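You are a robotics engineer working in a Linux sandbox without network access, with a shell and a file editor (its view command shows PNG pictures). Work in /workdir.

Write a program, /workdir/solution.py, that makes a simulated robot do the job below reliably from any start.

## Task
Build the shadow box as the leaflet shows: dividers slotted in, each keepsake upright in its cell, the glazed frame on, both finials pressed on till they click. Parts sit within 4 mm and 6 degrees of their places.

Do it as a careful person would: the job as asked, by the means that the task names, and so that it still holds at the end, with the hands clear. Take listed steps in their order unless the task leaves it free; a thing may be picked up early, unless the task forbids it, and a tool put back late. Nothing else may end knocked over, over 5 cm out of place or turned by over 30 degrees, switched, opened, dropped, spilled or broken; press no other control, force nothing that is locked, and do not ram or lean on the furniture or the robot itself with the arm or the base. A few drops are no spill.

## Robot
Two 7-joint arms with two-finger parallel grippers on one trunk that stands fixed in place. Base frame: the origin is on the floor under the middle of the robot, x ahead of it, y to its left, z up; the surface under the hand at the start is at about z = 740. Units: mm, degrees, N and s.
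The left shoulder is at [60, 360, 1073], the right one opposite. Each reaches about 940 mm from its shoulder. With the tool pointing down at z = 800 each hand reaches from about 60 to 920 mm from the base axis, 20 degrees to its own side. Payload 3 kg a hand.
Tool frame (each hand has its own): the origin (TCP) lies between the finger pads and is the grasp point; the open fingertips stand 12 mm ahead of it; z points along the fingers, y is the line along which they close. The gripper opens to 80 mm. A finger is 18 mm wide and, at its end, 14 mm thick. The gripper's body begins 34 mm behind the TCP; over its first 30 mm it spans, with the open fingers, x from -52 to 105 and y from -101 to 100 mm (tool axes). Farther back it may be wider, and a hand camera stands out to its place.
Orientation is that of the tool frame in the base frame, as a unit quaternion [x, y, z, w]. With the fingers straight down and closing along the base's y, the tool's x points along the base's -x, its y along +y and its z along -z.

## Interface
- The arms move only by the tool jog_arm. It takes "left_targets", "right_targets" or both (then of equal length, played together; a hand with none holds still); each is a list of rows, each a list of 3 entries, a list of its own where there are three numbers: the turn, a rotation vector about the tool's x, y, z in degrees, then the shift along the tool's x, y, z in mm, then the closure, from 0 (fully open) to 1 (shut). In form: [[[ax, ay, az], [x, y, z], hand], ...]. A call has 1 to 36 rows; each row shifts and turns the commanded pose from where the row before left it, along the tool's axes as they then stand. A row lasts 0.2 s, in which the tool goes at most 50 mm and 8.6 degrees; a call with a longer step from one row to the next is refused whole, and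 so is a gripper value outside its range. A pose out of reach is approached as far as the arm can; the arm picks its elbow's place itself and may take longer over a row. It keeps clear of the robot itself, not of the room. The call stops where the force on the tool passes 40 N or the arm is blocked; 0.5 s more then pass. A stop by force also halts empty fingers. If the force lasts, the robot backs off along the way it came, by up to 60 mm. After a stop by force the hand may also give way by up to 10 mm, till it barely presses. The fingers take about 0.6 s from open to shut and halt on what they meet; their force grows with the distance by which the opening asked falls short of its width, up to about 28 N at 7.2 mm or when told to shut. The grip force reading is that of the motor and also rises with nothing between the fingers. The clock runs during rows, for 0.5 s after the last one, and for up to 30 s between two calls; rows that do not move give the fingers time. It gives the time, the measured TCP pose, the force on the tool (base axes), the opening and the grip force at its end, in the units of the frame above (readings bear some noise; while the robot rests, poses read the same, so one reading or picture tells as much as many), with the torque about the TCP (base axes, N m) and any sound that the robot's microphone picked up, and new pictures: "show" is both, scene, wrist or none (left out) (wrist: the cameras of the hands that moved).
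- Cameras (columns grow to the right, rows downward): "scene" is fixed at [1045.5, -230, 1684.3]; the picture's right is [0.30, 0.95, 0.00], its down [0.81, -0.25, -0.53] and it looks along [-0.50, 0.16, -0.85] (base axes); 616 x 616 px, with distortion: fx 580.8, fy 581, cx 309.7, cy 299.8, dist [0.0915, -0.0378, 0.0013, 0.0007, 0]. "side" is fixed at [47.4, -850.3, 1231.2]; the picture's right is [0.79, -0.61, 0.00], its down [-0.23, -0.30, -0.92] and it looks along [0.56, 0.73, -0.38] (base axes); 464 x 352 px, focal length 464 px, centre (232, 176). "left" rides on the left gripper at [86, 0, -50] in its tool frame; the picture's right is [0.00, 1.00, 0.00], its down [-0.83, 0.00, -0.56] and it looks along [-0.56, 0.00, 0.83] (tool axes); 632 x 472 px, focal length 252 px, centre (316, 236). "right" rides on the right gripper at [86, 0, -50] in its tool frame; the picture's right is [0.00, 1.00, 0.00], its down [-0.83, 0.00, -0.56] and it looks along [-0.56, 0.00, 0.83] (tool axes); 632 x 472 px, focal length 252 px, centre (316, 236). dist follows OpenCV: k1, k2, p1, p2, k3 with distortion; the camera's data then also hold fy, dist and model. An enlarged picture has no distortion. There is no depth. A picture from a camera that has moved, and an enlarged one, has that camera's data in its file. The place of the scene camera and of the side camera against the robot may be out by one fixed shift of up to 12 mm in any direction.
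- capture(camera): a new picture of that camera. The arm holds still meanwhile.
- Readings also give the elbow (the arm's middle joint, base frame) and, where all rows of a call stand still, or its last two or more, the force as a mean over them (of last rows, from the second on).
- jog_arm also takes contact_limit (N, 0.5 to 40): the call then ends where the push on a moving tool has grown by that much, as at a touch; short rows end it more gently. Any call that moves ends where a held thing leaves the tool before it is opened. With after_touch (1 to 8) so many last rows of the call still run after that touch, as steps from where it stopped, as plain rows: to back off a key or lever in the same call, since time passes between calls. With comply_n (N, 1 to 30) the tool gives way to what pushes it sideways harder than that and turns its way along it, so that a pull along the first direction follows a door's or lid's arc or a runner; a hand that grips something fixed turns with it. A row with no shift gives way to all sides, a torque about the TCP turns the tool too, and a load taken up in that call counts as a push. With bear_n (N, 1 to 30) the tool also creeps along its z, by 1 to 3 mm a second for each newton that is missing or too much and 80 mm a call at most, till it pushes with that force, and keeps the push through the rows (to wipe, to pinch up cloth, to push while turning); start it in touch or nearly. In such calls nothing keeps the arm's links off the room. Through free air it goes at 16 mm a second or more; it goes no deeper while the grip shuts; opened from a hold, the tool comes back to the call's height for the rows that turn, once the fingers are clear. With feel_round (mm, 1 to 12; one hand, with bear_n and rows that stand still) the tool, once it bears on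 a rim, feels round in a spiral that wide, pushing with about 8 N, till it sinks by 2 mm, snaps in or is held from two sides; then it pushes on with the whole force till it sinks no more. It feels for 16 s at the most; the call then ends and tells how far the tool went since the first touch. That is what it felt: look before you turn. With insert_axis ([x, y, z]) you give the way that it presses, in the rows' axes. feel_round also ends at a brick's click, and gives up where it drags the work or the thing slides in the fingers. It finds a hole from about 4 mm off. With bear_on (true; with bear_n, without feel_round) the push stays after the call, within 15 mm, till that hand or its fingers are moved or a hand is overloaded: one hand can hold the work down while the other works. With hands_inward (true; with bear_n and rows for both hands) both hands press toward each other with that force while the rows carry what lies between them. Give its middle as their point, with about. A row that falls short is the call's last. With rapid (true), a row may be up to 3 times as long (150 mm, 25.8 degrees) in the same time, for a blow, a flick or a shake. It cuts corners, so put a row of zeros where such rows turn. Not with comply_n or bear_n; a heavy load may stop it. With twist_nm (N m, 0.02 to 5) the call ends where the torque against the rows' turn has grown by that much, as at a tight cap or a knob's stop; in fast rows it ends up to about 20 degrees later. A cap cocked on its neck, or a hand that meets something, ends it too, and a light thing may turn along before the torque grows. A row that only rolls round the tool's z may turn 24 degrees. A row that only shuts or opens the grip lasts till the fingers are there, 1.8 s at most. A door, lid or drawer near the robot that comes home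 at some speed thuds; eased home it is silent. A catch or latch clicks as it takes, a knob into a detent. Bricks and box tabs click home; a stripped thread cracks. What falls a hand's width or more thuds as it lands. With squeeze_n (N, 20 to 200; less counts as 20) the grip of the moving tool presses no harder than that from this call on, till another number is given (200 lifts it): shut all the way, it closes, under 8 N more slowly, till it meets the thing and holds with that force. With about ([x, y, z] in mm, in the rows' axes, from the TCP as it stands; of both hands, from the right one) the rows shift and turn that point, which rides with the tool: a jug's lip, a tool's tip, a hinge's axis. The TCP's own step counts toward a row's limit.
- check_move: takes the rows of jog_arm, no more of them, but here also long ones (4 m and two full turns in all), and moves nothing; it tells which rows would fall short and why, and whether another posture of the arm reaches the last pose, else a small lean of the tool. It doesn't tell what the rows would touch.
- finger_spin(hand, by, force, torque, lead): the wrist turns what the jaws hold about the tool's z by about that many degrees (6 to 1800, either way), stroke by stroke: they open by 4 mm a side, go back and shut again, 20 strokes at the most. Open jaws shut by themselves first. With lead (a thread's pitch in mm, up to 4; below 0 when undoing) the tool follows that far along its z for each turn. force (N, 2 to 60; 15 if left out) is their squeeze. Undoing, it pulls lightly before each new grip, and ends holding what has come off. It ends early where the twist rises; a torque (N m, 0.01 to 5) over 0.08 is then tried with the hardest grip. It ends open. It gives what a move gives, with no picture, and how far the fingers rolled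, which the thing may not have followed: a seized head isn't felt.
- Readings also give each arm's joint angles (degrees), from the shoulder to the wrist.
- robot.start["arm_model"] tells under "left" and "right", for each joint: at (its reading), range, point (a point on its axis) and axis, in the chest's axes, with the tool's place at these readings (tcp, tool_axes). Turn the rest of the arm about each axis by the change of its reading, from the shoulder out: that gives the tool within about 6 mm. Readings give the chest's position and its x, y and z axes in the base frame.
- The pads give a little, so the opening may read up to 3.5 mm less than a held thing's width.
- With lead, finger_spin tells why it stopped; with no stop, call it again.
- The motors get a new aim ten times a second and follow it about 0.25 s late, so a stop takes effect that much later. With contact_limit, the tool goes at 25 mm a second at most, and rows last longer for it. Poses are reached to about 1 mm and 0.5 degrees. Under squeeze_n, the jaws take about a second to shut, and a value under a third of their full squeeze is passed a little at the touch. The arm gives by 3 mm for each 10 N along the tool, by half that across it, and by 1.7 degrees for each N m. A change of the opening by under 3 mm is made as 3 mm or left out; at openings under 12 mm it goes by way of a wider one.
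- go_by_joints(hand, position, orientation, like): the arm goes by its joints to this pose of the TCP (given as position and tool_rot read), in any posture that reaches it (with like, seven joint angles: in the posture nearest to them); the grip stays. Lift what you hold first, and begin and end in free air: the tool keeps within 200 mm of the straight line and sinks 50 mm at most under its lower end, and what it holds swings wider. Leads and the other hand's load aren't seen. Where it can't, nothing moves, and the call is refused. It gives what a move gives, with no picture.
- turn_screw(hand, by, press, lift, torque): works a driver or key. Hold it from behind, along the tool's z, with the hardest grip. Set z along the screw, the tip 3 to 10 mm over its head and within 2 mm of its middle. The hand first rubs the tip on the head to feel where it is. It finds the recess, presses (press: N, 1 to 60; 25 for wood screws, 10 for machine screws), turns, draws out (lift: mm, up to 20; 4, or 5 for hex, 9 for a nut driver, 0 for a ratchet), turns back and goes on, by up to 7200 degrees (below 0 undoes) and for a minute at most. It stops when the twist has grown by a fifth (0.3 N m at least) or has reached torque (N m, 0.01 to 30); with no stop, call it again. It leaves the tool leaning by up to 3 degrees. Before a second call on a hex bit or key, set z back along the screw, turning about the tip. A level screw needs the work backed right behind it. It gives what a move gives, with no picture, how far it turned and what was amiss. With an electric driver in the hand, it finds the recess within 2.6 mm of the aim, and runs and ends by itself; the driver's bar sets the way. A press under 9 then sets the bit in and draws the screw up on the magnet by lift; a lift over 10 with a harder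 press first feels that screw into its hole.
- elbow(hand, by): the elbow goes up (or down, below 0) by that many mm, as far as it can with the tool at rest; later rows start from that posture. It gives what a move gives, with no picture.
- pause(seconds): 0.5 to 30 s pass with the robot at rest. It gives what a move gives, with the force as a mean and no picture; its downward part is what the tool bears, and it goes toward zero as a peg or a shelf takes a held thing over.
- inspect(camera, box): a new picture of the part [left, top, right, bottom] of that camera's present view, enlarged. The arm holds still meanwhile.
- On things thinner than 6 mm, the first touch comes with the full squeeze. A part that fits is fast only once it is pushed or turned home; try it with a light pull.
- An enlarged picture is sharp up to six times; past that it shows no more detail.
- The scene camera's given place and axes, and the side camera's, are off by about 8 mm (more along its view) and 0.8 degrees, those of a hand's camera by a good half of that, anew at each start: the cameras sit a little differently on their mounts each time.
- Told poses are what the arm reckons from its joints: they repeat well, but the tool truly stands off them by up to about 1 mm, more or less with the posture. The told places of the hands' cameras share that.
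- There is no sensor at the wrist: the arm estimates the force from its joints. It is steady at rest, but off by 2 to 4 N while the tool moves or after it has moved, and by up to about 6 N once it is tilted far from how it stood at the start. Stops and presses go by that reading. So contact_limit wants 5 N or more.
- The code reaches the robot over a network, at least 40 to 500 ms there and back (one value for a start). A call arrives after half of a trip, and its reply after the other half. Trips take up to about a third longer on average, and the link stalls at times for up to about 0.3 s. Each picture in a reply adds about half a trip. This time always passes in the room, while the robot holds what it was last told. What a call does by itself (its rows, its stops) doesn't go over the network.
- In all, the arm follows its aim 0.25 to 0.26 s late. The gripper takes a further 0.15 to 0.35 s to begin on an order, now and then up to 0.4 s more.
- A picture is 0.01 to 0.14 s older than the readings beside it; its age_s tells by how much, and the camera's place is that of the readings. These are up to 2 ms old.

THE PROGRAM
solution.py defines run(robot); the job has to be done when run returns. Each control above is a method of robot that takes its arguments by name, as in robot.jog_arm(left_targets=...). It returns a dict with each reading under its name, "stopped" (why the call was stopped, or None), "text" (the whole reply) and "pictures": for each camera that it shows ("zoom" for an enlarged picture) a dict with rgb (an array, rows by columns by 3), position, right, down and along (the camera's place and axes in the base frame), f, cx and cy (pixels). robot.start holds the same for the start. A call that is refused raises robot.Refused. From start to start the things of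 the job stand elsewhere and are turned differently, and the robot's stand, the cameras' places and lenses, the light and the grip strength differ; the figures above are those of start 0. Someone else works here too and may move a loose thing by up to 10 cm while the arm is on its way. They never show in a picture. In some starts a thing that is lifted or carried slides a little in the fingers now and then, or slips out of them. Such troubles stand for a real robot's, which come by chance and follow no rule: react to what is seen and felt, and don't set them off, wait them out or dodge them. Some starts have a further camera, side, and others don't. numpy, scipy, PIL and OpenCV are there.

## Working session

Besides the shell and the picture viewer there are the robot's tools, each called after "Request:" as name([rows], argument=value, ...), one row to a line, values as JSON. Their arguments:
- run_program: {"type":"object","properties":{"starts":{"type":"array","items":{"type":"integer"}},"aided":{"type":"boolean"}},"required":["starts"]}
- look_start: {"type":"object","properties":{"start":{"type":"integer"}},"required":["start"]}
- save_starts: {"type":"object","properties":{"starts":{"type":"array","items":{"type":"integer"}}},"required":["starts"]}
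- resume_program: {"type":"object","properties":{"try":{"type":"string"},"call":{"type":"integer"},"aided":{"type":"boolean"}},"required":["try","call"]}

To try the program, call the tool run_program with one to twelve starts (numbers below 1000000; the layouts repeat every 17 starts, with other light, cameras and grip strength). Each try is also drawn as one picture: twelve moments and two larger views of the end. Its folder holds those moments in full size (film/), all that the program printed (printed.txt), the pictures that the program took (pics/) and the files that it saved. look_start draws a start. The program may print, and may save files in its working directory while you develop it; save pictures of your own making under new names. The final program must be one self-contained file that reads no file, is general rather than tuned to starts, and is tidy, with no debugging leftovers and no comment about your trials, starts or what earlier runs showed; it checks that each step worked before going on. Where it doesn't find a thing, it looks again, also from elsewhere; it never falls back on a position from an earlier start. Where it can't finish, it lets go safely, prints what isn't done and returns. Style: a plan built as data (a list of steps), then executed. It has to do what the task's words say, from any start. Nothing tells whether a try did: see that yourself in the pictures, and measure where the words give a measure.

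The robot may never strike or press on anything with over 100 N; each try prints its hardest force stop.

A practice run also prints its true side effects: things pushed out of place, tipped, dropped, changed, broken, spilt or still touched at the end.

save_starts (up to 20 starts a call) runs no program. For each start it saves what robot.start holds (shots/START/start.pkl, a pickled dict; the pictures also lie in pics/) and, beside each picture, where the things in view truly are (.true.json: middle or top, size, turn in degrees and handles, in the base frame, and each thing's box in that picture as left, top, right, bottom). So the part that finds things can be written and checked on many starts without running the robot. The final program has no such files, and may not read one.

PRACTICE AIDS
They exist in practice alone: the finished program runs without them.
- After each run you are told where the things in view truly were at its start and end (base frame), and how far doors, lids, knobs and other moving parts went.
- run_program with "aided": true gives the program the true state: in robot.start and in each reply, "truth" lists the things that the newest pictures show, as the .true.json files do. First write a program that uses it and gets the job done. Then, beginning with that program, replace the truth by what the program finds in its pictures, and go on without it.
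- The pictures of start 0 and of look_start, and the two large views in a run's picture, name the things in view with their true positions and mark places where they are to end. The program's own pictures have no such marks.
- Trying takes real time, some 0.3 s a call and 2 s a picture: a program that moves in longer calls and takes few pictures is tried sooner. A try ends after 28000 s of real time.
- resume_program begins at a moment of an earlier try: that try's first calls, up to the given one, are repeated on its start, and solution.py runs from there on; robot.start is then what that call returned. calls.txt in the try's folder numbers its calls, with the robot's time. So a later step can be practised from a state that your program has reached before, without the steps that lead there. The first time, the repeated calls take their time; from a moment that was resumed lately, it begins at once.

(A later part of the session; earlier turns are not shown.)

```bash
cd /workdir; cat src/p7*
```

```text
# ---------------------------------------------------------------- what stands where


@dataclass(eq=False)
class Thing:
    kind: object
    pose: Pose = None       # None while its whereabouts are unknown
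    place: Pose = None      # in the case's axes, once it is built in
    home: Pose = None       # where it was first taken from
    views: tuple = ()       # in which it was last seen from close by
    astray: bool = False    # it may have fallen or been knocked
    clicked: bool = False
    presses: int = 0

    @property
    def middle(self):
        return self.pose(self.kind.middle)


BODY = np.array([((-26, -101, -110), (26, 101, -36)), ((-52, -45, -110), (0, 45, -43)),
                 ((0, -45, -110), (98, 45, -50)), ((-55, -55, -260), (55, 55, -110))], float)


def hand_outline(opening):
    """The corners of the fingertips, palm, camera and wrist, in tool axes."""
    tips = corners(9 * SIDES, np.outer(SIDES, (opening / 2, opening / 2 + 13.6)).ravel(), (FINGERTIP,))
    return np.vstack([tips, *(corners(*box.T) for box in BODY)])


def hand_distance(opening, points):
    """The least distance of the hand from these points in tool axes; below zero if one lies in it."""
    x, y, z = np.abs(points[:, 0]), np.abs(points[:, 1]) - opening / 2, points[:, 2]
    thickness = 13.6 + 0.62 * np.clip(-3.5 - z, 0, 40)
    fingers = np.stack([x - 9, np.maximum(-y, y - thickness), z - FINGERTIP], 1)
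    beyond = np.vstack([fingers[None], np.maximum(BODY[:, None, 0] - points, points - BODY[:, None, 1])])
    outside = np.sqrt((np.maximum(beyond, 0) ** 2).sum(2))
    return np.where(outside > 0, outside, beyond.max(2)).min(initial=50.0)


class Scene:
    """The mat and the things on and round it, as far as they have been seen."""

    def __init__(self):
        self.mat = None
        self.case, self.rack = Thing(CASE), Thing(RACK)
        self.parts = [Thing(step.kind) for step in PLAN]
        self.frame = next(part for part in self.parts if part.kind is FRAME)

    @property
    def landmark(self):
        """What tells where the case is: the frame, once that is on."""
        return self.frame if self.frame.place else self.case

    def known(self, but=None):
        return [t for t in (self.case, self.rack, *self.parts) if t.pose is not None and t is not but]

    def obstacles(self, but=None):
        rim = self.mat(MAT.points) if self.mat else np.zeros((0, 3))
        return np.vstack([rim, *(thing.pose(thing.kind.points) for thing in self.known(but))])

    def hiding(self, thing, eye):
        """The walls and bars that stand between the eye and the thing, and a divider's twin."""
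        hulls = []
        for other in self.known(thing):
            if other.kind is thing.kind and isinstance(other.kind, Divider):
                hulls.append(other.pose(other.kind.hull + np.sign(other.kind.hull - other.kind.middle)))
            middle, seen_from = other.pose.inverse([thing.middle, eye])
            for solid in other.kind.solids:
                nearest = np.clip(middle, solid.min(0), solid.max(0))
                if (seen_from - nearest) @ (nearest - middle) > 0:
                    hulls.append(other.pose(solid))
        return hulls

    def update(self, thing, pose):
        """Note a thing's pose; the landmark takes the case and all that is built into it along."""
        thing.pose = pose
        if thing is self.landmark:
            self.case.pose = pose @ (thing.place or Pose()).inverse
            for part in self.parts:
                if part.place:
                    part.pose = self.case.pose @ part.place

    def masks(self, sought=None, look_inside=False):
        """Convex bodies round the known things, where a search need not look; the glass is a place to look."""
        bodies = []
        for thing in self.known(sought):
            kind = thing.kind
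            parts = [kind.hull if kind.solids else kind.points]
            if kind in (CASE, FRAME):
                parts = kind.solids if look_inside or self.frame.place else parts
            elif look_inside if kind is RACK else self.under_glass(thing):
                continue
            bodies += [thing.pose(part + 4 * np.sign(part - part.mean(0))) for part in parts]
        return bodies

    def under_glass(self, thing):
        return bool(self.frame.place and thing.place and thing.place.p[2] < CASE.height)

    def ground(self, points):
        """The height of the table, the mat, the case's floor or the frame's glass at these points."""
        heights = TABLE_Z
        for pose, half, top in ((self.mat, MAT.half + 1, MAT.height), (self.case.pose, CASE.inside[:2], FLOOR),
                                (self.frame.pose, FRAME.inside[:2], GLASS)):
            if pose:
                spots = pose.inverse(points * (1, 1, 0) + Z * pose.p[2]) * (1, 1, 0)
                heights = np.where((np.abs(spots[..., :2]) < half).all(-1), pose(spots + Z * top)[..., 2], heights)
        return heights

    def rest_height(self, kind, pose):
        """The height at which a box of this kind rests, if nothing is amiss, where this pose is."""
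        if self.case.pose and (np.abs(self.case.pose.inverse(pose.p)[:2]) < CASE.half).all():
            return MAT_Z + next((step.z for step in PLAN if step.kind is kind), 0)
        return RACK_Z if isinstance(kind, Divider) else MAT_Z

    def could_rest(self, thing, pose):
        """Whether a round thing can lie so: not within a wall or bar, and on the ground unless on a box."""
        if self.under_glass(thing):
            return True
        points, on_a_box = pose(thing.kind.points), False
        for other in self.known(thing):
            if isinstance(other.kind, Box):
                middle = other.pose.inverse(pose(thing.kind.middle))
                on_a_box |= (np.abs(middle[:2]) < other.kind.half + thing.kind.radius).all()
                if other.kind.inside and any((np.abs(middle - solid.mean(0)) < np.ptp(solid, axis=0) / 2 + 2).all()
                                             for solid in other.kind.solids):
                    return False
        ground = self.ground(points)
        return ground.min() - 5 < points[:, 2].min() < ground.max() + (60 if on_a_box else 5)

    def astride(self, kind, pose):
        """The pose of a round thing that stands here with its foot over the mat's edge; else None."""
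        spot = self.mat.inverse(pose.p)
        beyond = np.abs(spot[:2]) - MAT.half
        if not 0.5 < beyond.max() < kind.foot - 1:
            return None
        outward = self.mat.R[:, beyond.argmax()] * np.sign(spot[beyond.argmax()])
        sine = MAT.height / (1.08 * beyond.max() + kind.foot)
        axis = outward * sine + Z * math.sqrt(1 - sine ** 2)
        return kind.lying(pose.at_height(TABLE_Z + kind.foot * sine).p + axis * kind.height / 2, axis)

    def room(self, tool, opening, obstacles):
        """How far the hand stays from the obstacles, the table, the leaflet and the table's ends."""
        outline = tool(hand_outline(opening))
        left, near, up = self.mat.inverse(outline).T
        leaflet = np.where(np.abs(left) < 250, MAT.half[1] + 8 + 0.55 * up + near, np.inf)
        least = min((outline[:, 2] - self.ground(outline)).min(), leaflet.min(), 580 - np.abs(left).max())
        if least < 0:
            return least
        points = tool.inverse(obstacles)
        close = (np.abs(points) < (17, 70, 20)).all(1) | (points[:, 2] < -20)
        return min(least, hand_distance(opening, points[close]))

    def free_spots(self, thing, near):
        """A few roomy spots on the mat, the nearer to a point the better."""
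        grid = corners(range(-340, 341, 20), range(-90, 131, 20), (MAT.height,))
        spots = self.mat(grid)
        gaps = np.array([np.linalg.norm(self.obstacles(thing)[:, :2] - spot[:2], axis=1).min() for spot in spots])
        for other in self.known(thing):
            if other.kind.solids:
                gaps[(np.abs(other.pose.inverse(spots)[:, :2]) < other.kind.half).all(1)] = 0
        roomy = gaps > np.linalg.norm(thing.kind.points[:, :2], axis=1).max() + 16
        merit = np.where(roomy, np.minimum(gaps, 70) - 0.2 * np.linalg.norm(spots - near, axis=1), -np.inf)
        chosen = []
        while len(chosen) < 6 and np.isfinite(merit.max()):
            chosen.append(spots[merit.argmax()])
            merit[np.linalg.norm(spots - chosen[-1], axis=1) < 60] = -np.inf
        return chosen


# ---------------------------------------------------------------- choosing grips


@dataclass
class Transfer:
    """A way to take a thing and set it down elsewhere."""

    cost: float
    arm: Arm
    grip: Grip
    opening: float      # on the way to the thing
    approach: Pose      # of the tool, with the fingertips just clear of the thing
    pick: Pose          # of the tool
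    put: Pose           # of the tool
    drop: float = 0     # how far the thing falls because the fingers can't follow it down
    handed: object = None   # the transfer by which the other hand brings it to the pick


class Planner:
    """Weighs the grips of one thing against the arms' reach and the room for the hand."""

    RELEASE = 4.0   # by how much the fingers open to let go
    MEETING = np.array([520.0, -80.0, 960.0])     # where a thing goes from hand to hand

    def __init__(self, scene, thing):
        self.scene, self.thing, self.obstacles = scene, thing, scene.obstacles(thing)

    @staticmethod
    def strain(arm, tool):
        """The cost of an awkward pose; infinite if it is out of reach or deep in the other arm's half."""
        if tool.R[2, 2] > -0.5 or tool.p[1] * arm.side < -260 or not arm.reaches(tool):
            return np.inf
        *tip, yaw = arm.attitude(tool)
        wound_up = max(0, abs(yaw + 80 * arm.side) - 118)
        return np.linalg.norm(tip) / 12 + abs(yaw) / 50 + wound_up / 3 + max(0, -tool.p[1] * arm.side) / 50

    def meeting_strain(self, arm, tool):
        """The same where two hands meet: each stays on its own side, and neither points up."""
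        if tool.R[2, 2] > 0.2 or (tool(-Z * 100) - self.MEETING)[1] * arm.side < 30 or not arm.reaches(tool):
            return np.inf
        return abs(arm.attitude(tool)[3] + 50 * arm.side) / 5

    def approach(self, pick):
        back = -pick.R[:, 2]
        over = ((self.thing.pose(self.thing.kind.points) - pick.p) @ back).max() + FINGERTIP + 8
        return pick.shifted(back * over)

    def picks(self, arm, grip):
        kind = self.thing.kind
        if hand_distance(grip.width + 4, grip.pose.inverse(kind.points)) < 0:
            return
        for symmetry in [Pose()] if grip.improvised else kind.turns:
            tool = self.thing.pose @ symmetry @ grip.pose
            strain = self.strain(arm, tool)
            options = []
            for spare in (15, 10, 7, 5) if strain < np.inf else ():
                room = self.scene.room(tool, grip.width + spare, self.obstacles)
                if room > 0.5:
                    options.append((strain + 10 / min(room, 5) + 30 / spare - 4, grip.width + spare))
                if not -5 < room < 4:
                    break
            if options:
                cost, opening = min(options)
                yield cost, tool, opening

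    def pinches(self):
        """Grips from above that close on the thing whichever way it lies."""
        pose, grips = self.thing.pose, []
        for yaw, lean, along, depth in itertools.product(range(0, 360, 15), (0, 20, -20), (0, 4, -4), (4, 0)):
            R = pointing_down(yaw, lean)
            tool = Pose(self.thing.middle + R @ (along, 0, depth - FINGERTIP), R)
            x, y, z = tool.inverse(pose(self.thing.kind.points)).T
            between = y[(np.abs(x) < 9) & (z < FINGERTIP - 1)]
            if len(between):
                centred = pose.inverse @ tool @ Pose(Y * (between.min() + between.max()) / 2)
                grips.append(Grip(centred, np.ptp(between) - 1, np.ptp(between) + abs(along) - depth, True))
        return sorted(grips, key=lambda grip: grip.cost)

    def resting(self, near, tilts):
        """Goals, as (cost, pose), on free spots of the mat with one of these tilts."""
        kind, goals = self.thing.kind, []
        for rank, spot in enumerate(self.scene.free_spots(self.thing, near)):
            for tilt, symmetry in itertools.product(tilts, kind.turns[::2]):
                pose = symmetry @ Pose(R=turn(Y * tilt))
                shift = spot - Z * pose(kind.points)[:, 2].min() - pose(kind.middle) * (1, 1, 0)
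                goals.append((2 * rank + abs(tilt), pose.shifted(shift)))
        return goals

    def puts(self, arm, grip, goals, drops):
        for cost, goal in goals:
            tool = goal @ grip.pose
            strain = self.strain(arm, tool)
            for drop in drops if strain < np.inf else ():
                room = self.scene.room(tool.shifted(Z * (drop - 2)), grip.width + self.RELEASE, self.obstacles)
                if room > -0.3 and all(self.scene.room(tool.shifted(Z * (drop + up)), grip.width, self.obstacles) > 1
                                       for up in (0, 8, 16)):
                    yield cost + strain + 2 * drop + 2 * max(0, 2 - room), tool.shifted(Z * drop), drop
                    break

    def best(self, arms, grips, goals, drops=(0,)):
        """Transfers, cheapest first, to one of the goals, which are given as (cost, pose)."""
        found = []
        for grip, arm in itertools.product(grips, arms):
            if len(found) > 20 and grip.cost > min(transfer.cost for transfer in found):
                break
            picks = sorted(self.picks(arm, grip), key=lambda pick: pick[0])[:3]
            puts = sorted(self.puts(arm, grip, goals, drops), key=lambda put: put[0])[:3] if picks else []
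            for (first, pick, opening), (second, put, drop) in itertools.product(picks, puts):
                roll = abs(arm.attitude(put)[3] - arm.attitude(pick)[3])
                cost = grip.cost + first + second + roll / 100 + 2 * (arm is not self.thing.views[0].arm)
                found.append(Transfer(cost, arm, grip, opening, self.approach(pick), pick, put, drop))
        return sorted(found, key=lambda transfer: transfer.cost)

    def relays(self, arms, goals):
        """Transfers, cheapest first, in which the thing is turned over by going from hand to hand."""
        kind, found = self.thing.kind, []
        offers = [Pose(self.MEETING - R @ kind.middle, R) for R in kind.offers]
        for grips, (giver, taker), offer in itertools.product(kind.relays, (arms, arms[::-1]), offers):
            (giving, taking), (given, taken) = grips, (offer @ grip.pose for grip in grips)
            meeting = self.meeting_strain(giver, given) + self.meeting_strain(taker, taken)
            if meeting == np.inf:
                continue
            picks = sorted(self.picks(giver, giving), key=lambda pick: pick[0])[:2]
            puts = sorted(self.puts(taker, taking, goals, (0,)), key=lambda put: put[0])[:2] if picks else []
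            for (first, pick, opening), (second, put, _) in itertools.product(picks, puts):
                handed = Transfer(0, giver, giving, opening, self.approach(pick), pick, given)
                found.append(Transfer(giving.cost + first + meeting + second, taker, taking, taking.width + 26,
                                      taken @ Pose(-Z * 90), taken, put, handed=handed))
        return sorted(found, key=lambda transfer: transfer.cost)
```

```bash
cd /workdir; cat src/p8*
```

```text
# ---------------------------------------------------------------- moving about and looking


def stance(ahead, aside, up, lean, yaw=0):
    """Where the tool stands to look at something, relative to that."""
    return Pose.level(0, 0, 0, yaw) @ Pose((ahead, aside, up), pointing_down(0, lean))


OVERVIEW = [stance(70, 0, 200, -15)]
WIDE_STANCES = [stance(70, aside, 200, -15) for aside in (-70, 70)]
ROUND_STANCES = [stance(0, 75, 100, 0), stance(35, 0, 120, -15), stance(0, -75, 100, 0)]
SIDE_STANCES = [stance(-40, 0, 75, 12, yaw) for yaw in (-75, 75)]
BOX_STANCES = [stance(35, 75, 165, -15), stance(35, -75, 165, -15)]
ASTRAY_STANCES = [stance(35, 100, 150, -15), stance(70, 0, 165, -15), stance(35, -100, 150, -15)]
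CALIBRATION = [(-28, 0, 195, 0, -45), (25, 0, 190, -15, 0), (-70, 0, 175, 18, 0), (-8, 0, 182, 0, 60),
               (-15, 0, 200, 0, 125)]


class Surveyor:
    """Moves the hands over the table and keeps the scene up to date from what they see."""

    def __init__(self, robot):
        self.arms = [Arm(robot, 'left'), Arm(robot, 'right')]
        self.scene, self.active = Scene(), None

    # ------------------------------------------------------------ travel

    def aloft(self, arm, pose):
        """The pose raised, if need be, till the hand and what it holds clear all that stands."""
        outline = [pose(hand_outline(arm.width))]
        held = arm.load and arm.load.thing
        if held:
            outline.append((pose @ arm.load.pose)(held.kind.points))
        highest = self.scene.obstacles(held)[:, 2].max(initial=MAT_Z + 53)
        return pose.shifted(Z * max(0, highest + 9 - np.vstack(outline)[:, 2].min()))

    def way(self, arm, goal, start=None):
        """Up, across and down; a hand that tips far does so at the height of the higher end."""
        ends = [self.aloft(arm, pose) for pose in (start or arm.aim, goal)]
        if angle_between(*(end.R[:, 2] for end in ends)) > 40:
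            ends = [end.at_height(max(end.p[2] for end in ends)) for end in ends]
        return [*ends, goal]

    def go(self, arm, *way, **options):
        """A move that is to meet nothing."""
        reply = arm.move(*way, **options)
        if reply['stopped']:
            raise Setback(reply['stopped'])

    def stops(self, arm, goal):
        """Where to halt on the way. Far out, where a wall may be, the hand doesn't turn much,
        and a long way outward is broken: either would swing the elbow out."""
        start, end, _ = self.way(arm, goal)
        out = [max(0, pose.p[1] * arm.side - 280) for pose in (start, end)]
        if max(out) > 70 and np.linalg.norm(arm.attitude(end) - arm.attitude(start)) > 55:
            return [pose.shifted(-Y * arm.side * far) for pose, far in zip((start, end), out)]
        outward = (end.p - start.p)[1] * arm.side
        if outward > 200 and end.p[1] * arm.side > 200:
            return [end.shifted((start.p - end.p) * 90 / outward)]
        return []

    def cross(self, arm, goal, **options):
        """Go to the goal over all that stands."""
        arm.raise_elbow()
        if arm.wound_up and not arm.load:
            self.go(arm, self.aloft(arm, arm.aim), arm.aim.at_height(980))
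            arm.unwind()
        for stop in self.stops(arm, goal):
            self.go(arm, *self.way(arm, stop), **options)
            arm.raise_elbow()
        self.go(arm, *self.way(arm, goal), **options)

    def park(self, arm):
        rest = Pose((590, 410 * arm.side, 950), pointing_down())
        if np.linalg.norm(arm.aim.p - rest.p) > 20:
            self.cross(arm, rest)

    def make_way_for(self, arm):
        self.active = arm
        for other in self.arms:
            if other is not arm:
                self.park(other)

    def travel(self, arm, goal, **options):
        self.make_way_for(arm)
        self.cross(arm, goal, rest=3, **options)
        if np.linalg.norm(arm.measured.p - goal.p) > 6:
            arm.aim = arm.measured
            raise Setback(f'the {arm.name} hand fell short')

    # ------------------------------------------------------------ looking

    def vantages(self, arm, target, stances, yaw=0):
        """The stances round the target that the arm can take, tipped toward or from it as need be."""
        axis = unit(np.cross(Z, target - arm.shoulder))
        obstacles = self.scene.obstacles()
        poses = []
        for one in stances:
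            tipped = (Pose(target, turn(axis * tip) @ turn(Z * yaw)) @ one for tip in (0, -8, 8, -16, 16, -24, 24))
            poses += itertools.islice((pose for pose in tipped if arm.reaches(pose) and
                                       self.scene.room(pose, OPEN, obstacles) > 15), 1)
        return poses

    def views(self, arm, poses, points=None):
        views = []
        for pose in poses:
            arm.width = OPEN
            self.travel(arm, pose)
            views.append(arm.look(points))
        return views

    def views_of(self, target, stances, yaws=(0,), points=None, arms=None):
        """Views of the target from as many of the stances as one hand can take."""
        arms = sorted(arms or self.arms, key=lambda arm: -arm.side * target[1] - 220 * (arm is self.active))
        choices = [(arm, self.vantages(arm, target, stances, yaw)) for arm in arms for yaw in yaws]
        for arm, poses in sorted(choices, key=lambda choice: -len(choice[1])):
            self.make_way_for(arm)
            if poses and arm.can_follow([self.aloft(arm, arm.aim), *poses]):
                return self.views(arm, poses, points)
        return []

    def sweep(self, shift=0):
        """Views of the whole mat and its surroundings."""
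        spots = [(side * (across + shift), along + shift) for side in SIDES
                 for across, along in ((380, 110), (380, -70), (120, -70), (120, 110))]
        return [view for spot in spots for view in self.views_of(self.scene.mat((*spot, 8)), OVERVIEW)]

    def chart(self, views, masks):
        """A map of the mat and the table beside it."""
        extent = self.scene.mat(corners((-570, 570), (-180, 210), (0,)))
        return Map(views, extent.min(0), extent.max(0), 2, masks)

    # ------------------------------------------------------------ first bearings

    def get_bearings(self):
        for shift in (0, 70, -50):
            try:
                views = self.find_mat(shift)
                self.find_case(views)
                self.scene.mat = fit_edges(MAT, self.scene.mat, views, 14)[0]
                self.find_parts(self.sweep() + views)
                return
            except Setback as setback:
                reason = setback
        raise reason

    def find_mat(self, shift):
        """Find the mat, and take its grey for each camera's white balance."""
        views = []
        for arm in self.arms:
            poses = [Pose((460 + shift, y * arm.side, 1020), pointing_down(0, -15)) for y in (340, 110)]
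            views += self.views(arm, poses)
        score, mat = Map(views, (200, -650), (950, 650), 5).seek_box(MAT, TABLE_Z, range(84, 97, 3))[0]
        if score < 0.3:
            raise Setback('the mat was not found')
        points = mat(corners(range(-400, 401, 8), range(-150, 151, 8), (MAT.height,)))
        for arm in self.arms:
            colours = np.vstack([view.sample(view.raw * view.clear_of()[..., None], view.project(points))
                                 for view in views if view.arm is arm])
            arm.white_balance = 1 / np.nanmedian(colours / (colours.mean(1, keepdims=True) + 1e-3), 0)
        self.scene.mat = mat
        return views

    def find_case(self, views):
        """Find the case, calibrate both cameras on it, and tell by its ring which way it faces."""
        case = self.chart(views, []).seek_box(CASE, MAT_Z)[0][1]
        close_views = []
        for arm in reversed(self.arms):
            stances = [stance(*numbers, -arm.side * yaw) for *numbers, yaw in CALIBRATION]
            own = self.views(arm, self.vantages(arm, case(CASE.middle), stances), case(CASE.hull * 1.25))
            guesses = [case @ Pose.level(0, 0, 0, yaw) for yaw in (0, 90)]
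            case, quality, arm.mount = best_fit(calibrate(arm, guess, own) for guess in guesses)
            if quality < 0.65 or len(own) < 4:
                arm.mount = Pose()
                raise Setback(f'the {arm.name} camera did not make out the case')
            close_views += own
        ends = [case @ symmetry for symmetry in CASE.turns]
        gold = []
        for end in ends:
            ring = end(RING + CIRCLE[:13] * 8.5)
            gold.append(max(np.nan_to_num(view.sample(GOLD.match(view.colours(250)), view.project(ring))).mean()
                            for view in close_views))
        if abs(gold[0] - gold[1]) < 0.15:
            raise Setback('the ring of the case was not found')
        self.scene.case.pose = ends[np.argmax(gold)].at_height(MAT_Z)

    def find_parts(self, views):
        scene = self.scene
        for kinds in ([FRAME], [LONG_DIVIDER, SHORT_DIVIDER]):
            chart = self.chart(views, scene.masks())
            for part in scene.parts:
                if part.kind in kinds:
                    self.assign(part, chart)
        dividers = [part.pose for part in scene.known() if isinstance(part.kind, Divider)]
        if dividers:
            scene.rack.pose = Pose(np.mean([pose.p for pose in dividers], 0), dividers[0].R).at_height(MAT_Z)
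        chart = self.chart(views, scene.masks())
        for part in scene.parts:
            if isinstance(part.kind, Round):
                self.assign(part, chart)

    def assign(self, thing, chart, avoid=()):
        """Put the thing at the likeliest place on the map that is not spoken for."""
        kind = thing.kind
        if isinstance(kind, Round):
            candidates = chart.seek_round(kind, self.scene.ground(chart.at(0)))
        elif thing.astray and thing is not self.scene.landmark:
            candidates = chart.seek_fallen(kind)
        else:
            base = thing.pose.p[2] if thing.place else RACK_Z if isinstance(kind, Divider) else MAT_Z
            candidates = chart.seek_box(kind, base)
        taken = [other.middle for other in self.scene.known(thing)
                 if other.kind in (kind, WATCH, REEL, NEST) and not self.scene.under_glass(other)]
        for score, pose in candidates:
            if score > 0.12 and all(np.linalg.norm((pose(kind.middle) - spot)[:2]) > 16 for spot in (*taken, *avoid)):
                if thing is self.scene.landmark:
                    pose = Pose.level(*pose.p, wrapped(pose.yaw, thing.pose.yaw, 180))
                thing.pose = pose
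                return True
        return False

    # ------------------------------------------------------------ one thing

    def examine(self, thing, first_yaw=0):
        """Fix the thing's pose from close by; if it is not where it was, look ever farther round."""
        scene, last, empty = self.scene, thing.pose, []
        if last and self.look_closely(thing, first_yaw):
            return
        thing.astray = True
        for search, yaw in enumerate((40, 0, 80, 40)):
            if last and search == 0:
                views = self.views_of(last(thing.kind.middle), WIDE_STANCES)
            else:
                views = self.sweep(20 * (search - 2))
            masks = [] if thing.kind in (CASE, FRAME) else scene.masks(thing, look_inside=search % 2)
            for _ in range(3 if search else 2):
                if views and self.assign(thing, self.chart(views, masks), empty):
                    if self.look_closely(thing, yaw):
                        return
                    empty.append(thing.middle)
            thing.pose = last
            if search == 0:
                empty.clear()
        raise Setback(f'the {thing.kind.name} was not found')

    def look_closely(self, thing, yaw, arms=None):
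        kind = thing.kind
        if isinstance(kind, Round):
            loose_finial = kind is FINIAL and thing.middle[2] < MAT_Z + 40
            stances = ROUND_STANCES + SIDE_STANCES if loose_finial else ROUND_STANCES
            views = self.views_of(thing.middle, stances, (yaw, -yaw), thing.middle + SPHERE * 38)
        else:
            yaws, stances = (yaw, yaw + 45, yaw - 45), BOX_STANCES
            if isinstance(kind, Divider):
                yaws = sorted((wrapped(thing.pose.yaw + flip) for flip in (0, 180)), key=abs)
                stances = ASTRAY_STANCES if thing.astray else stances
            surroundings = thing.pose(kind.hull + (15 + 20 * thing.astray) * np.sign(kind.hull - kind.middle))
            views = self.views_of(thing.middle, stances, yaws, surroundings, arms)
        if len(views) < 2:
            return False
        if isinstance(kind, Round):
            pose = self.fit_round(thing, views)
        elif thing is self.scene.landmark:
            pose = self.fit_box(thing, thing.pose, views)
        else:
            pose = not thing.astray and self.fit_box(thing, thing.pose, views) or self.fit_fallen(thing, views)
        if pose is None:
            return False
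        thing.views = views
        self.scene.update(thing, pose)
        return True

    def patches(self, thing, views, reach):
        return [Patch(view, thing.kind, thing.pose, reach, self.scene.hiding(thing, view.camera.p))
                for view in views]

    def shift_of(self, thing, views):
        """The shift of a round thing from its pose in these views; a long one if they don't show it."""
        patches = self.patches(thing, views, 7)
        pose = climb(patches, thing.pose, (3, 3, 0, 0, 0))
        for patch in patches:
            patch.learn(pose, 1.5)
        pose = climb(patches, pose, (1, 1, 0, 0, 0))
        shown = max(patch.likeness(pose) for patch in patches) > 0.8
        return pose.p - thing.pose.p if shown else 50 * Z

    def fit_round(self, thing, views):
        kind = thing.kind
        patches = self.patches(thing, views, 12)
        pose = fit_round(patches, thing.pose, 12)
        if kind is FINIAL or thing.astray:
            settled = self.settle(kind, patches, pose)
            if kind is FINIAL or evidence(patches, settled) > 0.96 * evidence(patches, pose):
                pose = settled
        if kind is REEL and pose.tilt > 90:     # both its ends look alike
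            pose = kind.lying(pose(kind.middle), -pose.R[:, 2])
        if np.median([patch.likeness(pose) for patch in patches]) < 1.2 or not self.scene.could_rest(thing, pose):
            return None
        if pose.tilt < 45 and (tipped := self.scene.astride(kind, pose)):
            tipped = climb(patches, tipped, (1, 1, 0, 0, 0))
            tipped = climb(patches, self.scene.astride(kind, tipped) or tipped, (0.5, 0.5, 0, 0, 0))
            if evidence(patches, tipped) > (1 if kind is FINIAL else 0.92) * evidence(patches, pose):
                return tipped
        if pose.tilt < 9:
            pose = climb(patches, kind.lying(pose(kind.middle), Z), (0.5, 0.5, 0.5, 0, 0))
        return kind.lying(pose(kind.middle), pose.R[:, 2])

    def settle(self, kind, patches, pose):
        """The likeliest way to rest on the ground here; a plain shape or a shadow can mislead a free fit."""
        middle = pose(kind.middle)
        grounds = np.unique(self.scene.ground(middle + CIRCLE * 4).round())
        levels = [z for z in grounds if -7 < middle[2] - kind.middle[2] - z < (7 if kind is FINIAL else 11)]
        guesses = [kind.lying(middle, turn(axis * tilt) @ Z) for tilt in kind.rests
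                   for axis in (CIRCLE[::2] if tilt % 180 else [X])]
        if levels:
            guesses = [guess.shifted(Z * (z - guess(kind.points)[:, 2].min())) for guess in guesses for z in levels]
        fits = (climb(patches, guess, (1, 1, 0 if levels else 1, 0, 0)) for guess in guesses)
        best = max(fits, key=lambda fit: evidence(patches, fit))
        return climb(patches, best, (0.5, 0.5, 0, 8 * (45 < best.tilt < 170), 0))

    def fit_fallen(self, thing, views):
        """A box that has gone astray is found by its colour; unless it has toppled, its edges then tell more."""
        patches = self.patches(thing, views, 30)
        pose = fit_fallen(patches, thing.pose)
        if np.median([patch.likeness(pose) for patch in patches]) < 0.3:
            return None
        if (thing.kind is FRAME or pose.tilt < 15) and (sharper := self.fit_box(thing, pose, views)):
            return sharper
        return pose if np.median([patch.likeness(pose) for patch in patches]) > 0.6 else None

    def fit_box(self, thing, start, views):
        """A box is taken to lie level at its usual height unless the views clearly tell otherwise."""
        kind = thing.kind
        level = Pose.level(*start.p[:2], self.scene.rest_height(kind, start), start.yaw)
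        pose, quality = best_fit(fit_edges(kind, level, views, reach) for reach in (9, 36))
        if thing is not self.scene.landmark:
            leeway = (20, 20, 5, 2 if kind is FRAME else 0.01, 4, 10)
            free, free_quality = best_fit(fit_edges(kind, guess, views, 14, leeway) for guess in (start, pose))
            difference = np.abs(free(kind.hull) - pose(kind.hull))[:, 2].max()
            if difference > (2.5 if kind is FRAME else 8) and free_quality > quality:
                pose, quality = free, free_quality
        return pose if quality > 0.4 else None
```

```bash
cd /workdir; cat src/p9*
```

```text
# ---------------------------------------------------------------- building

ATTEMPTS = 12   # moves and checks that one step may take
AMENDMENTS = 4  # times that keepsakes are put right again
TOUCH = 7       # N at which a hand that feels its way stops
GIVE = 2.2      # by how much arm and pads yield before a thing slides


class Builder(Surveyor):
    """Carries out the steps. Each action moves the work on by one stage and tells if it is done."""

    def __init__(self, robot):
        super().__init__(robot)
        self.todo, self.amendments = list(PLAN), 0

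    def build(self):
        self.get_bearings()
        while self.todo:
            self.carry_out(self.todo[0])
            done = self.todo.pop(0)
            if any(step.action == 'lay_on' for step in (done, *self.todo[:1])):
                self.amend()

    def carry_out(self, step):
        scene = self.scene
        goal = (scene.case.pose @ step.place).p
        free = [part for part in scene.parts if part.kind is step.kind and not part.place]
        thing = min(free, key=lambda part: np.linalg.norm(part.middle - goal) if part.pose else np.inf)
        reason, setbacks = 'it did not come to rest in its place', 0
        for attempt in range(ATTEMPTS):
            try:
                if attempt and not self.covered():
                    self.examine(scene.landmark)
                self.examine(thing, 40 * (setbacks % 3))
                if getattr(self, step.action)(thing, step.place):
                    if step in PLAN:
                        thing.pose, thing.place = scene.case.pose @ step.place, step.place
                    return
            except Setback as setback:
                reason, setbacks = str(setback), setbacks + 1
                self.let_go()
                thing.astray = True
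        raise Setback(reason)

    def amend(self):
        """Just before and after the frame goes on: add the steps that bring shifted keepsakes back."""
        scene, frame = self.scene, self.scene.frame
        self.examine(scene.landmark)
        cells = [(step, part) for step, part in zip(PLAN, scene.parts) if step.action == 'stand_in']
        shifts = np.array([self.shift_of(part, scene.landmark.views) for _, part in cells])
        if frame.place:     # a small shift of them all is the frame's play on its pegs
            shifts -= np.clip(np.median(shifts, 0), -1.2, 1.2)
        strays = [(step, part) for (step, part), shift in zip(cells, shifts) if np.linalg.norm(shift) > 3
                  and not (self.look_closely(part, 0) and self.stands(part, step.place, 3))]
        if not strays or self.amendments == AMENDMENTS:
            return
        self.amendments += 1
        steps = [step for step, _ in strays]
        for _, part in strays:
            part.place = None
        if frame.place:
            frame.place, home = None, scene.case.pose.inverse @ frame.home
            steps = [Step('take_off', FRAME, *home.p.round(), home.yaw), *steps, PLAN[scene.parts.index(frame)]]
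        self.todo[:0] = steps

    def covered(self):
        """Whether the case lies under a frame that is not yet known to be seated."""
        case, frame = self.scene.case, self.scene.frame
        return frame.pose and not frame.place and np.linalg.norm(frame.pose.p - case.pose.p) < 80

    # ------------------------------------------------------------ the leaflet's actions

    def slot_in(self, divider, place):
        """Being longer than the hollow, a divider stands on the floor only if it is in its slots."""
        aside, above = self.misplacement(divider, place)
        if aside < 6 and above < 2.5:
            return True
        self.transfer(divider, place)
        return False

    def stand_in(self, keepsake, place):
        if self.stands(keepsake, place, 2.5):
            return True
        if self.stands(keepsake, place, 18) and not self.plan(keepsake, place):
            self.slide(keepsake, (self.scene.case.pose @ place).p)
        else:
            self.transfer(keepsake, place)
        return False

    def lay_on(self, frame, place):
        """Only with both pegs through its holes does the frame lie flat on the rim."""
        aside, above = self.misplacement(frame, place)
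        if aside > 10 or above > 2.5:
            self.transfer(frame, place)
            return False
        goal = self.scene.case.pose @ place
        frame.place = place
        self.scene.update(frame, Pose.level(*frame.pose.p[:2], goal.p[2], wrapped(frame.pose.yaw, goal.yaw, 180)))
        return True

    def take_off(self, frame, place):
        if not self.covered():
            return True
        self.transfer(frame, place)
        return False

    def press_on(self, finial, place):
        aside, above = self.misplacement(finial, place)
        if aside > 6 or above > 4:
            self.transfer(finial, place)
            return False
        if not finial.clicked:
            arm = self.touch_top(finial, (self.scene.case.pose @ place).p)
            clicks = arm.clicks
            for force in (20, 30):
                if arm.clicks == clicks:
                    arm.move(arm.aim, rest=10, bear_n=force)
            self.back_off(arm)
            finial.clicked, finial.presses = arm.clicks > clicks, finial.presses + 1
        if not finial.clicked and finial.presses == 3:
            print('A finial is on its peg and pressed hard, but no click was heard.')
            return True
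        return finial.clicked

    def stands(self, keepsake, place, tolerance):
        aside, above = self.misplacement(keepsake, place)
        return aside < tolerance and above < 3 and keepsake.pose.tilt < 12

    def misplacement(self, thing, place):
        """By how much the thing is beside and above its place."""
        goal, kind = self.scene.case.pose @ place, thing.kind
        points = kind.hull if kind.solids else kind.middle[None]
        offsets = min(((thing.pose @ symmetry)(points) - goal(points) for symmetry in kind.turns),
                      key=np.linalg.norm)
        return np.linalg.norm(offsets[:, :2], axis=1).max(), np.abs(offsets[:, 2]).max()

    # ------------------------------------------------------------ from one place to another

    def feasible(self, transfer):
        """Whether the arms can follow the whole way."""
        arm = transfer.arm
        self.make_way_for(arm)
        way = [*self.way(arm, transfer.approach), transfer.pick, *self.way(arm, transfer.put, transfer.pick)]
        return arm.can_follow(way) and (not transfer.handed or self.feasible(transfer.handed))

    def choose(self, transfers):
        return next(filter(self.feasible, transfers[:30]), None)

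    def plan(self, thing, place):
        """A transfer that takes the thing straight to its place, if there is one."""
        kind, planner = thing.kind, Planner(self.scene, thing)
        goals = [(0, self.scene.case.pose @ place @ symmetry) for symmetry in kind.turns]
        if isinstance(kind, Box):
            return (self.choose(planner.best(self.arms, kind.grips, goals))
                    or self.choose(planner.relays(self.arms, goals)))
        if thing.pose.tilt < 45:
            return self.choose(planner.best(self.arms, kind.grips, goals, range(0, 28, 2)))
        return None

    def detours(self, thing, near):
        """Lists of transfers, the most useful first, that set the thing on the mat as nearly upright as can be."""
        kind, tilt, planner = thing.kind, thing.pose.tilt, Planner(self.scene, thing)
        if tilt < 45:
            yield planner.best(self.arms, kind.grips, planner.resting(near, [0]))
        if isinstance(kind, Round):
            if tilt > 125:
                yield planner.relays(self.arms, planner.resting(near, [0]))
            if tilt > 45:
                yield planner.best(self.arms, kind.turning_grips, planner.resting(thing.middle, range(-110, 111, 10)),
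                                   range(0, 9, 2))
            yield planner.best(self.arms, planner.pinches(), planner.resting(thing.middle, [tilt]))

    def transfer(self, thing, place):
        """Bring the thing to its place, or else to a spot from where that can be done."""
        case, transfer = self.scene.case, self.plan(thing, place)
        if not transfer:
            return self.set_aside(thing, (case.pose @ place).p * (1, 0.5, 1) - X * 150)
        arm = transfer.arm
        in_case = case.pose.inverse @ transfer.put @ transfer.grip.pose.inverse
        if not self.covered():
            # The same hand, turned the same way, shares its errors between looking and placing.
            self.look_closely(self.scene.landmark, arm.attitude(transfer.put)[3], [arm])
        self.pick_up(thing, transfer)
        self.carry(arm, case.pose @ in_case)
        if thing.kind is not FRAME:
            self.check_case(arm)
        clicks = arm.clicks
        self.set_down(arm, case.pose @ in_case, transfer.drop)
        thing.clicked = arm.clicks > clicks

    def set_aside(self, thing, near):
        transfer = next(filter(None, map(self.choose, self.detours(thing, near))), None)
        if not transfer:
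            raise Setback(f'no hand can get at the {thing.kind.name}')
        goal = transfer.put @ transfer.grip.pose.inverse
        self.pick_up(thing, transfer)
        self.carry(transfer.arm, goal)
        self.set_down(transfer.arm, goal, transfer.drop)

    # ------------------------------------------------------------ taking

    def align(self, arm, goal):
        """Go to the goal, and again till the arm also reads that it is there."""
        for _ in range(4):
            error = arm.measured.inverse @ goal
            if np.linalg.norm(error(SPHERE * 50) - SPHERE * 50, axis=1).max() < 0.6:
                break
            if arm.aim is goal:
                arm.aim = arm.measured
            self.go(arm, goal, rest=3)
        arm.aim = goal

    @staticmethod
    def feel(arm, goal):
        """Go gently to the goal or till a touch; gives how far off the goal still is."""
        arm.move(goal, pace=3, contact_limit=TOUCH)
        return np.linalg.norm(arm.measured.p - goal.p)

    @staticmethod
    def back_off(arm):
        arm.move(arm.aim.shifted(Z * 35), pace=10, rest=2)
        arm.aim = arm.measured

    def pick_up(self, thing, transfer):
        if transfer.handed:
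            return self.take_over(thing, transfer)
        arm = transfer.arm
        arm.width = transfer.opening
        self.travel(arm, transfer.approach)
        self.align(arm, arm.aim)
        self.check_unmoved(thing, arm)
        self.seize(thing, transfer)
        thing.home = thing.home or thing.pose
        self.go(arm, arm.aim.shifted(Z * 20), pace=8)

    def take_over(self, thing, transfer):
        """The other hand picks the thing up and holds it out; this one takes it from there."""
        giver, arm = transfer.handed.arm, transfer.arm
        self.pick_up(thing, transfer.handed)
        self.carry(giver, transfer.pick @ transfer.grip.pose.inverse)
        self.align(giver, giver.aim)
        arm.width = transfer.opening
        try:
            self.cross(arm, transfer.approach)
            self.align(arm, transfer.pick @ Pose(-Z * 35))
            self.seize(thing, transfer)
        except Setback:
            arm.move(transfer.approach)
            self.park(arm)
            raise
        arm.load.origin, giver.load = transfer.put, None
        giver.grip(transfer.handed.grip.width + 15)
        self.go(giver, giver.aim @ Pose(-Z * 90), pace=15)

    def seize(self, thing, transfer):
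        """Feel the way to the pick and close the fingers."""
        arm, grip, name = transfer.arm, transfer.grip, thing.kind.name
        if self.feel(arm, transfer.pick) > 3.5:
            raise Setback(f'the fingers met something on their way to the {name}')
        arm.grip(0)
        if abs(arm.opening - grip.width) > min(10 if grip.improvised else 3.5, grip.width / 2):
            arm.grip(transfer.opening)
            raise Setback(f'the fingers missed the {name}')
        short = transfer.pick.inverse(arm.measured.p) * (1, 0, 1)
        arm.load = Load(thing, (grip.pose @ Pose(short)).inverse, arm.measured, arm.opening)

    def check_unmoved(self, thing, arm):
        kind = thing.kind
        if isinstance(kind, Round):
            shift = self.shift_of(thing, [arm.look(thing.middle + SPHERE * 34)])
        elif thing.pose.tilt > 15:
            return
        else:
            pose, quality = fit_edges(kind, thing.pose, [arm.look()], 5, (2, 2, 0.01, 0.01, 0.01, 1))
            shift = pose.p - thing.pose.p if quality > 0.2 else np.inf
        if np.linalg.norm(shift) > 4:
            raise Setback(f'the {kind.name} has been moved')

    # ------------------------------------------------------------ setting down

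    def carry(self, arm, goal):
        """Bring the held thing high over this pose."""
        self.travel(arm, self.aloft(arm, goal @ arm.load.pose.inverse), pace=30, spin=6)
        self.check_hold(arm)

    @staticmethod
    def check_hold(arm):
        if not arm.holds():
            raise Setback(f'the {arm.load.thing.kind.name} slipped')

    def check_case(self, arm):
        landmark = self.scene.landmark
        pose, quality = fit_edges(landmark.kind, landmark.pose, [arm.look()], 5, (2, 2, 1, 0.01, 0.01, 0.7))
        if quality < 0.2 or np.linalg.norm(pose.p - landmark.pose.p) > 4:
            raise Setback('the case has been moved')

    def set_down(self, arm, goal, drop):
        """Lower the held thing to this pose and let go."""
        thing = arm.load.thing
        seated = self.lower(arm, goal @ arm.load.pose.inverse, drop)
        self.check_hold(arm)
        if not seated:
            raise Setback(f'the {thing.kind.name} would not go down')
        self.release(arm, arm.opening + Planner.RELEASE)
        thing.pose = thing.pose.shifted(-Z * drop)

    def lower(self, arm, put, drop=0):
        """Lower the loaded hand to this pose, feeling for the way where it is stopped; tells if it got there."""
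        kind = arm.load.thing.kind
        slack = 12 if isinstance(kind, Round) and kind is not FINIAL else 5
        arm.move(self.aloft(arm, put))
        self.align(arm, put.shifted(Z * {FRAME: 22, FINIAL: 11}.get(kind, 31 - drop)))
        for height in kind.catches:
            self.sway_past(arm, put.shifted(Z * height), 1.6)
        for sway in (1.6, 2.8):
            if self.feel(arm, put.shifted(-Z)) < slack:
                return True
            self.sway_past(arm, put.at_height(arm.measured.p[2]), sway)
        return self.feel(arm, put.shifted(-Z)) < slack

    @staticmethod
    def sway_past(arm, pose, sway):
        """Sink slowly past this pose, swaying every way, so that edges find their slots and holes their pegs."""
        strokes = [pose.shifted(turn(Z * 150 * count) @ X * sway + Z * up)
                   for count, up in enumerate(np.linspace(2.5, -2.5, 31))]
        arm.move(pose.shifted(Z * 2.5), *strokes, pose.shifted(-Z * 2.5), pace=sway, contact_limit=12)

    def release(self, arm, opening):
        load, arm.load = arm.load, None
        load.thing.pose, load.thing.astray = arm.measured @ load.pose, False
        arm.grip(opening)
        self.back_off(arm)

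    def let_go(self):
        """Put back what a hand still holds, and lift the hands clear."""
        for arm in self.arms:
            if arm.holds():
                arm.move(*self.way(arm, arm.load.origin)[:2], pace=30)
                self.lower(arm, arm.load.origin)
                self.release(arm, arm.opening + 8)
            elif arm.load:
                lost = arm.measured @ arm.load.pose
                arm.load.thing.pose, arm.load = Pose.level(*lost.p[:2], MAT_Z, lost.yaw), None
            arm.move(self.aloft(arm, arm.aim))

    # ------------------------------------------------------------ with shut fingers

    def touch_top(self, thing, foot):
        """Put shut fingers on top of a round thing whose foot is there; gives the arm."""
        thing.pose = Pose(foot)
        planner = Planner(self.scene, thing)
        grips = [Round.grip(thing.kind.height + 0.3 * abs(lean) + 1, 0, lean, 0, abs(lean)) for lean in (0, 12, -12)]
        transfer = self.choose(planner.best(self.arms, grips, [(0, thing.pose @ t) for t in thing.kind.turns]))
        if not transfer:
            raise Setback(f'no hand can get at the {thing.kind.name}')
        arm = transfer.arm
        arm.width = 0
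        self.travel(arm, transfer.put.shifted(Z * 6))
        self.align(arm, arm.aim)
        if not arm.move(arm.aim.shifted(-Z * 14), pace=1.5, contact_limit=5)['stopped']:
            raise Setback(f'the {thing.kind.name} was not felt')
        return arm

    def slide(self, thing, goal):
        """Slide a keepsake along the floor of its cell with a finger on its top."""
        arm = self.touch_top(thing, thing.pose.p)
        way = (goal - thing.pose.p) * (1, 1, 0)
        arm.move(arm.aim, arm.aim, arm.aim.shifted(way + unit(way) * GIVE), pace=1, rest=2, bear_n=6)
        thing.pose = Pose(goal)
        self.back_off(arm)


def run(robot):
    builder = Builder(robot)
    try:
        builder.build()
    except (Setback, robot.Refused) as trouble:
        print(f'Stopped: {trouble}. Not done:', '; '.join(map(str, builder.todo)))
    try:
        builder.let_go()
        for arm in builder.arms:
            builder.park(arm)
    except (Setback, robot.Refused) as trouble:
        print(f'The hands are not parked: {trouble}.')
```

```bash
cd /workdir; cat dev/t3.py; cat dev/r.py; cat dev/mk.py; cat dev/sub.py; cat dev/lg.sh; cat dev/hook_slip.py
```

```text
"""replay Surveyor.fit_round on logged close looks"""
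exec(open('dev/r.py').read())
if sys.argv[1]=='rests':
    for s in PLAN[4:15]:
        if isinstance(s.kind,Round): print(s.kind.name,np.round(s.kind.rests))
    sys.exit()
for name in sys.argv[2:]:
    R=Run(name); seen=set()
    for f in R.fits:
        if 'known' not in f: continue
        kind=KINDS[f['kind']]; n=f['views'][-1]; e,t=R.truth(n,kind,Pose(*f['start']))
        if t is None or np.linalg.norm(e[:2])>14 or t['centre'][2]>775 and t['tilt']<5: continue
        if sys.argv[1]=='fallen' and t['tilt']<28 or sys.argv[1]=='finial' and kind is not FINIAL or sys.argv[1]=='up' and (t['tilt']>28 or kind is FINIAL): continue
        key=(kind.name,tuple(np.round(np.array(t['centre'])/4)),t['tilt'])
        if key in seen: continue
        seen.add(key)
        S=Surveyor.__new__(Surveyor); S.scene=R.scene(f); th=min([p for p in S.scene.parts if p.kind is kind and p.pose],key=lambda p:np.linalg.norm(p.pose.p-f['start'][0])); th.astray=True
        if kind is FINIAL: S.scene.frame.place=PLAN[13].place
        t0=time.time(); pose=S.fit_round(th,[R.view(k) for k in f['views']]); err=pose and R.truth(n,kind,pose)[0]
        bad=pose is None or abs(pose.tilt-t['tilt'])>18 or np.linalg.norm(err[:2])>2.5
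        print(name[-3:],n,kind.name[:6],'tt',t['tilt'],'free',round(Pose(*f['end']).tilt),'->',pose and round(pose.tilt),err,f'{time.time()-t0:.0f}s','BAD' if bad else 'ok',flush=True)
"""replay helpers: views of a logged run"""
import sys, time, glob, pickle; sys.path.insert(0,'dev')
from data import sheet
exec(''.join(open(n).read() for n in sorted(glob.glob('src/p*.py'))))
np.set_printoptions(suppress=True,precision=1,linewidth=200)
class A:
    def load_hulls(s): return s._load
KINDS={k.name:k for k in (MAT,RACK,CASE,FRAME,LONG_DIVIDER,SHORT_DIVIDER,*[s.kind for s in PLAN])}
_KEY = {'ink bottle': 'bottle', 'watch face': 'watch', 'cotton reel': 'reel', 'china knob': 'knob', 'glazed frame': 'frame', 'long divider': 'teal', 'short divider': 'yellow'}
class Run:
    def __init__(s,name):
        s.name=name; s.L=pickle.load(open(glob.glob(f'runs/{name}*/log.pkl')[0] if '_' not in name else f'runs/{name}/log.pkl','rb')); s.end=s.L['end']; s.rec={v['n']:v for v in s.L['views']}; s.fits=s.L['fits']
        s.arms={}
        for h,(p,R,wb) in s.end['arms'].items(): a=s.arms[h]=A(); a.mount=Pose(p,R); a.white_balance=wb; a.name=h
    def view(s,n):
        v=s.rec[n]; a=s.arms[v['hand']]; a.measured=Pose(*v['tool']); a.opening=v['opening']; a._load=v['load']
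        p=dict(v['pic']); p['rgb']=cv2.imdecode(p['png'],1); return View(p,a)
    def scene(s,fit=None):
        sc=Scene(); sc.mat=Pose(*s.end['mat'])
        if fit and 'known' in fit:
            pool=[sc.case,sc.rack,*sc.parts]
            for n,p,R in fit['known']:
                t=[t for t in pool if t.kind.name==n and t.pose is None][0]; t.pose=Pose(p,R)
        return sc
    def truth(s,n,kind,pose):
        ts=[t for t in s.rec[n]['truth'] or [] if _KEY.get(kind.name,kind.name) in t['name']]
        m=pose(kind.middle if kind is not CASE else (0,9.5,26.5))
        if not ts: return None,None
        t=min(ts,key=lambda t:np.linalg.norm(m-t['centre'])); return m-t['centre'],t
def draw(p,pose):
    v=p.view; px=np.dstack(np.meshgrid(*[np.arange(p.size)]*2))/p.zoom+p.origin
    im=np.nan_to_num(v.sample(v.rgb,px)); lab=p.labels(pose).astype(np.float32)
    e=(lab!=np.roll(lab,1,0))|(lab!=np.roll(lab,1,1)); im[e]=(255,255,0); im[~p.seen]*=.5
    return im
def builder(R,step):
    """an offline Builder with the scene as it was at the start of this step"""
    n,st=R.L['states'][step]; S=Builder.__new__(Builder); S.scene=sc=Scene(); sc.mat=Pose(*st['mat']); S.arms=[]
    for t,(p,q) in zip((sc.case,sc.rack,*sc.parts),st['things']): t.pose,t.place=p and Pose(*p),q and Pose(*q)
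    for h,s in (('left',1),('right',-1)):
        a=Arm.__new__(Arm); a.name,a.side,a.shoulder,a.load,a.width=h,s,np.array([60,360*s,1073.]),None,80; S.arms.append(a)
    goal=(sc.case.pose@PLAN[step].place).p
    th=min([p for p in sc.parts if p.kind is PLAN[step].kind and not p.place],key=lambda p:np.linalg.norm(p.middle-goal) if p.pose else 1e9)
    v=A(); v.arm=S.arms[1]; th.views=[v]
    return S,th
"""mk.py [final] | [run:first:last[:call] ...]: assemble solution.py"""
import sys, glob, pickle, re
import numpy as np
s = ''.join(open(n).read() for n in sorted(glob.glob('/workdir/src/p*.py')))
if sys.argv[1:] != ['final']:
    d = open('/workdir/dev/log.py').read(); R = []
    for spec in sys.argv[1:]:
        run, first, last, *call = spec.split(':'); first, last = int(first), int(last)
        states = pickle.load(open(f'/workdir/runs/{run}/log.pkl', 'rb'))['states']; n, st = states[first]; n = int(call[0]) if call else n
        line = [l for l in open(f'/workdir/runs/{run}/calls.txt') if re.match(rf'\s*{n}\b', l)][0]; print(run, 'resume at call', n, '|', line.strip()[:70])
        R.append((np.array([float(re.findall(r'\d+\.\d+', line)[0])]), first, last, n, st, states.get(13, (0, st))[1]['things'][15][0]))
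    if R: d = d.replace('#RESUME#', f'RESUME = {pickle.dumps(R)!r}')
    s += d
open('/workdir/solution.py', 'w').write(s); compile(s, 'solution.py', 'exec')
def sub(f,a,b,n=1):
    f='/workdir/'+f; s=open(f).read(); assert s.count(a)>=1,(f,a); open(f,'w').write(s.replace(a,b) if n==0 else s.replace(a,b,n))
def between(f,a,b,new):
    """replace from the start of a up to the start of b (None: end of file)"""
    f='/workdir/'+f; s=open(f).read(); i=s.index(a); j=s.index(b,i+1) if b else len(s); open(f,'w').write(s[:i]+new+s[j:])
#!/bin/bash
# lg.sh run from to [width]
awk -F'[][]' -v a=$2 -v b=$3 '$2>=a && $2<=b' /workdir/runs/$1/log.txt | sed "s/{'contact_limit': 7}/CL/; s/true tilt/tt/; s/stopped in row [0-9]* ([a-z]* hand)//; s/TOUCH.*\"/TOUCH/" | tr -s ' ' | cut -c1-${4:-190}
ATTEMPTS = 8
_carry = Builder.carry; _co = Builder.carry_out; _ex = Surveyor.examine; _S = {}
def _forced(s, arm, goal):
    if 'rng' not in _S:
        rng = _S['rng'] = np.random.default_rng(int(s.arms[0].first_view.raw.sum()) % 10**6)
        _S['steps'] = {int(rng.integers(4)), *map(int, rng.choice(range(4, 13), NKEEP, replace=False)), int(rng.integers(14, 16))}
        if rng.random() < 0.25: _S['steps'].add(13)
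    rng = _S['rng']; i = PLAN.index(s.todo[0]) if s.todo[0] in PLAN else -1
    if i not in _S['steps']: return _carry(s, arm, goal)
    _S['steps'].discard(i); kind = arm.load.thing.kind
    start, end = s.aloft(arm, arm.aim), s.aloft(arm, goal @ arm.load.pose.inverse)
    for _ in range(20):
        p = start.p + rng.uniform(0.0, 0.85) * (end.p - start.p)
        if i < 4 or i > 12 or (np.abs(s.scene.case.pose.inverse(p)[:2]) > CASE.half + 25).any(): break
    if isinstance(kind, Divider): R = turn(arm.load.thing.pose.R[:, 0] * rng.uniform(-25, 25))
    elif kind is FRAME: R = np.eye(3)
    else: R = turn(unit(np.cross(p - arm.shoulder, Z)) * rng.uniform(*((0, 40) if kind is FINIAL else TILTS)))
    mid = s.aloft(arm, Pose(p, R @ start.R))
    s.go(arm, start, mid, rest=1); arm.grip(arm.opening + 20); arm.move(arm.aim.shifted(Z * 30), rest=3); arm.grip(0)
    raise Setback(f'SLIP {i}')
def _carry_out(s, step):
    _S['lost'] = 0
    try: _co(s, step)
    except (Setback, KeyError) as e:
        _log('FAILED', step, e); _FAILED.append(PLAN.index(step) if step in PLAN else -1); s.let_go()
def _examine(s, t, *a):
    try: return _ex(s, t, *a)
    except Setback as e:
        if 'not found' in str(e):
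            _S['lost'] += 1
            if _S['lost'] > 1: raise KeyError('lost')
        raise
_FAILED = []; Builder.carry = _forced; Builder.carry_out = _carry_out; Surveyor.examine = _examine
_am = Builder.amend; Builder.amend = lambda s: None if _FAILED else _am(s)
_fin = _final
def _final(rb): _fin(rb); _SUM.insert(0, f'FAILED {_FAILED}')
NKEEP, TILTS = 3, (30, 70)
```

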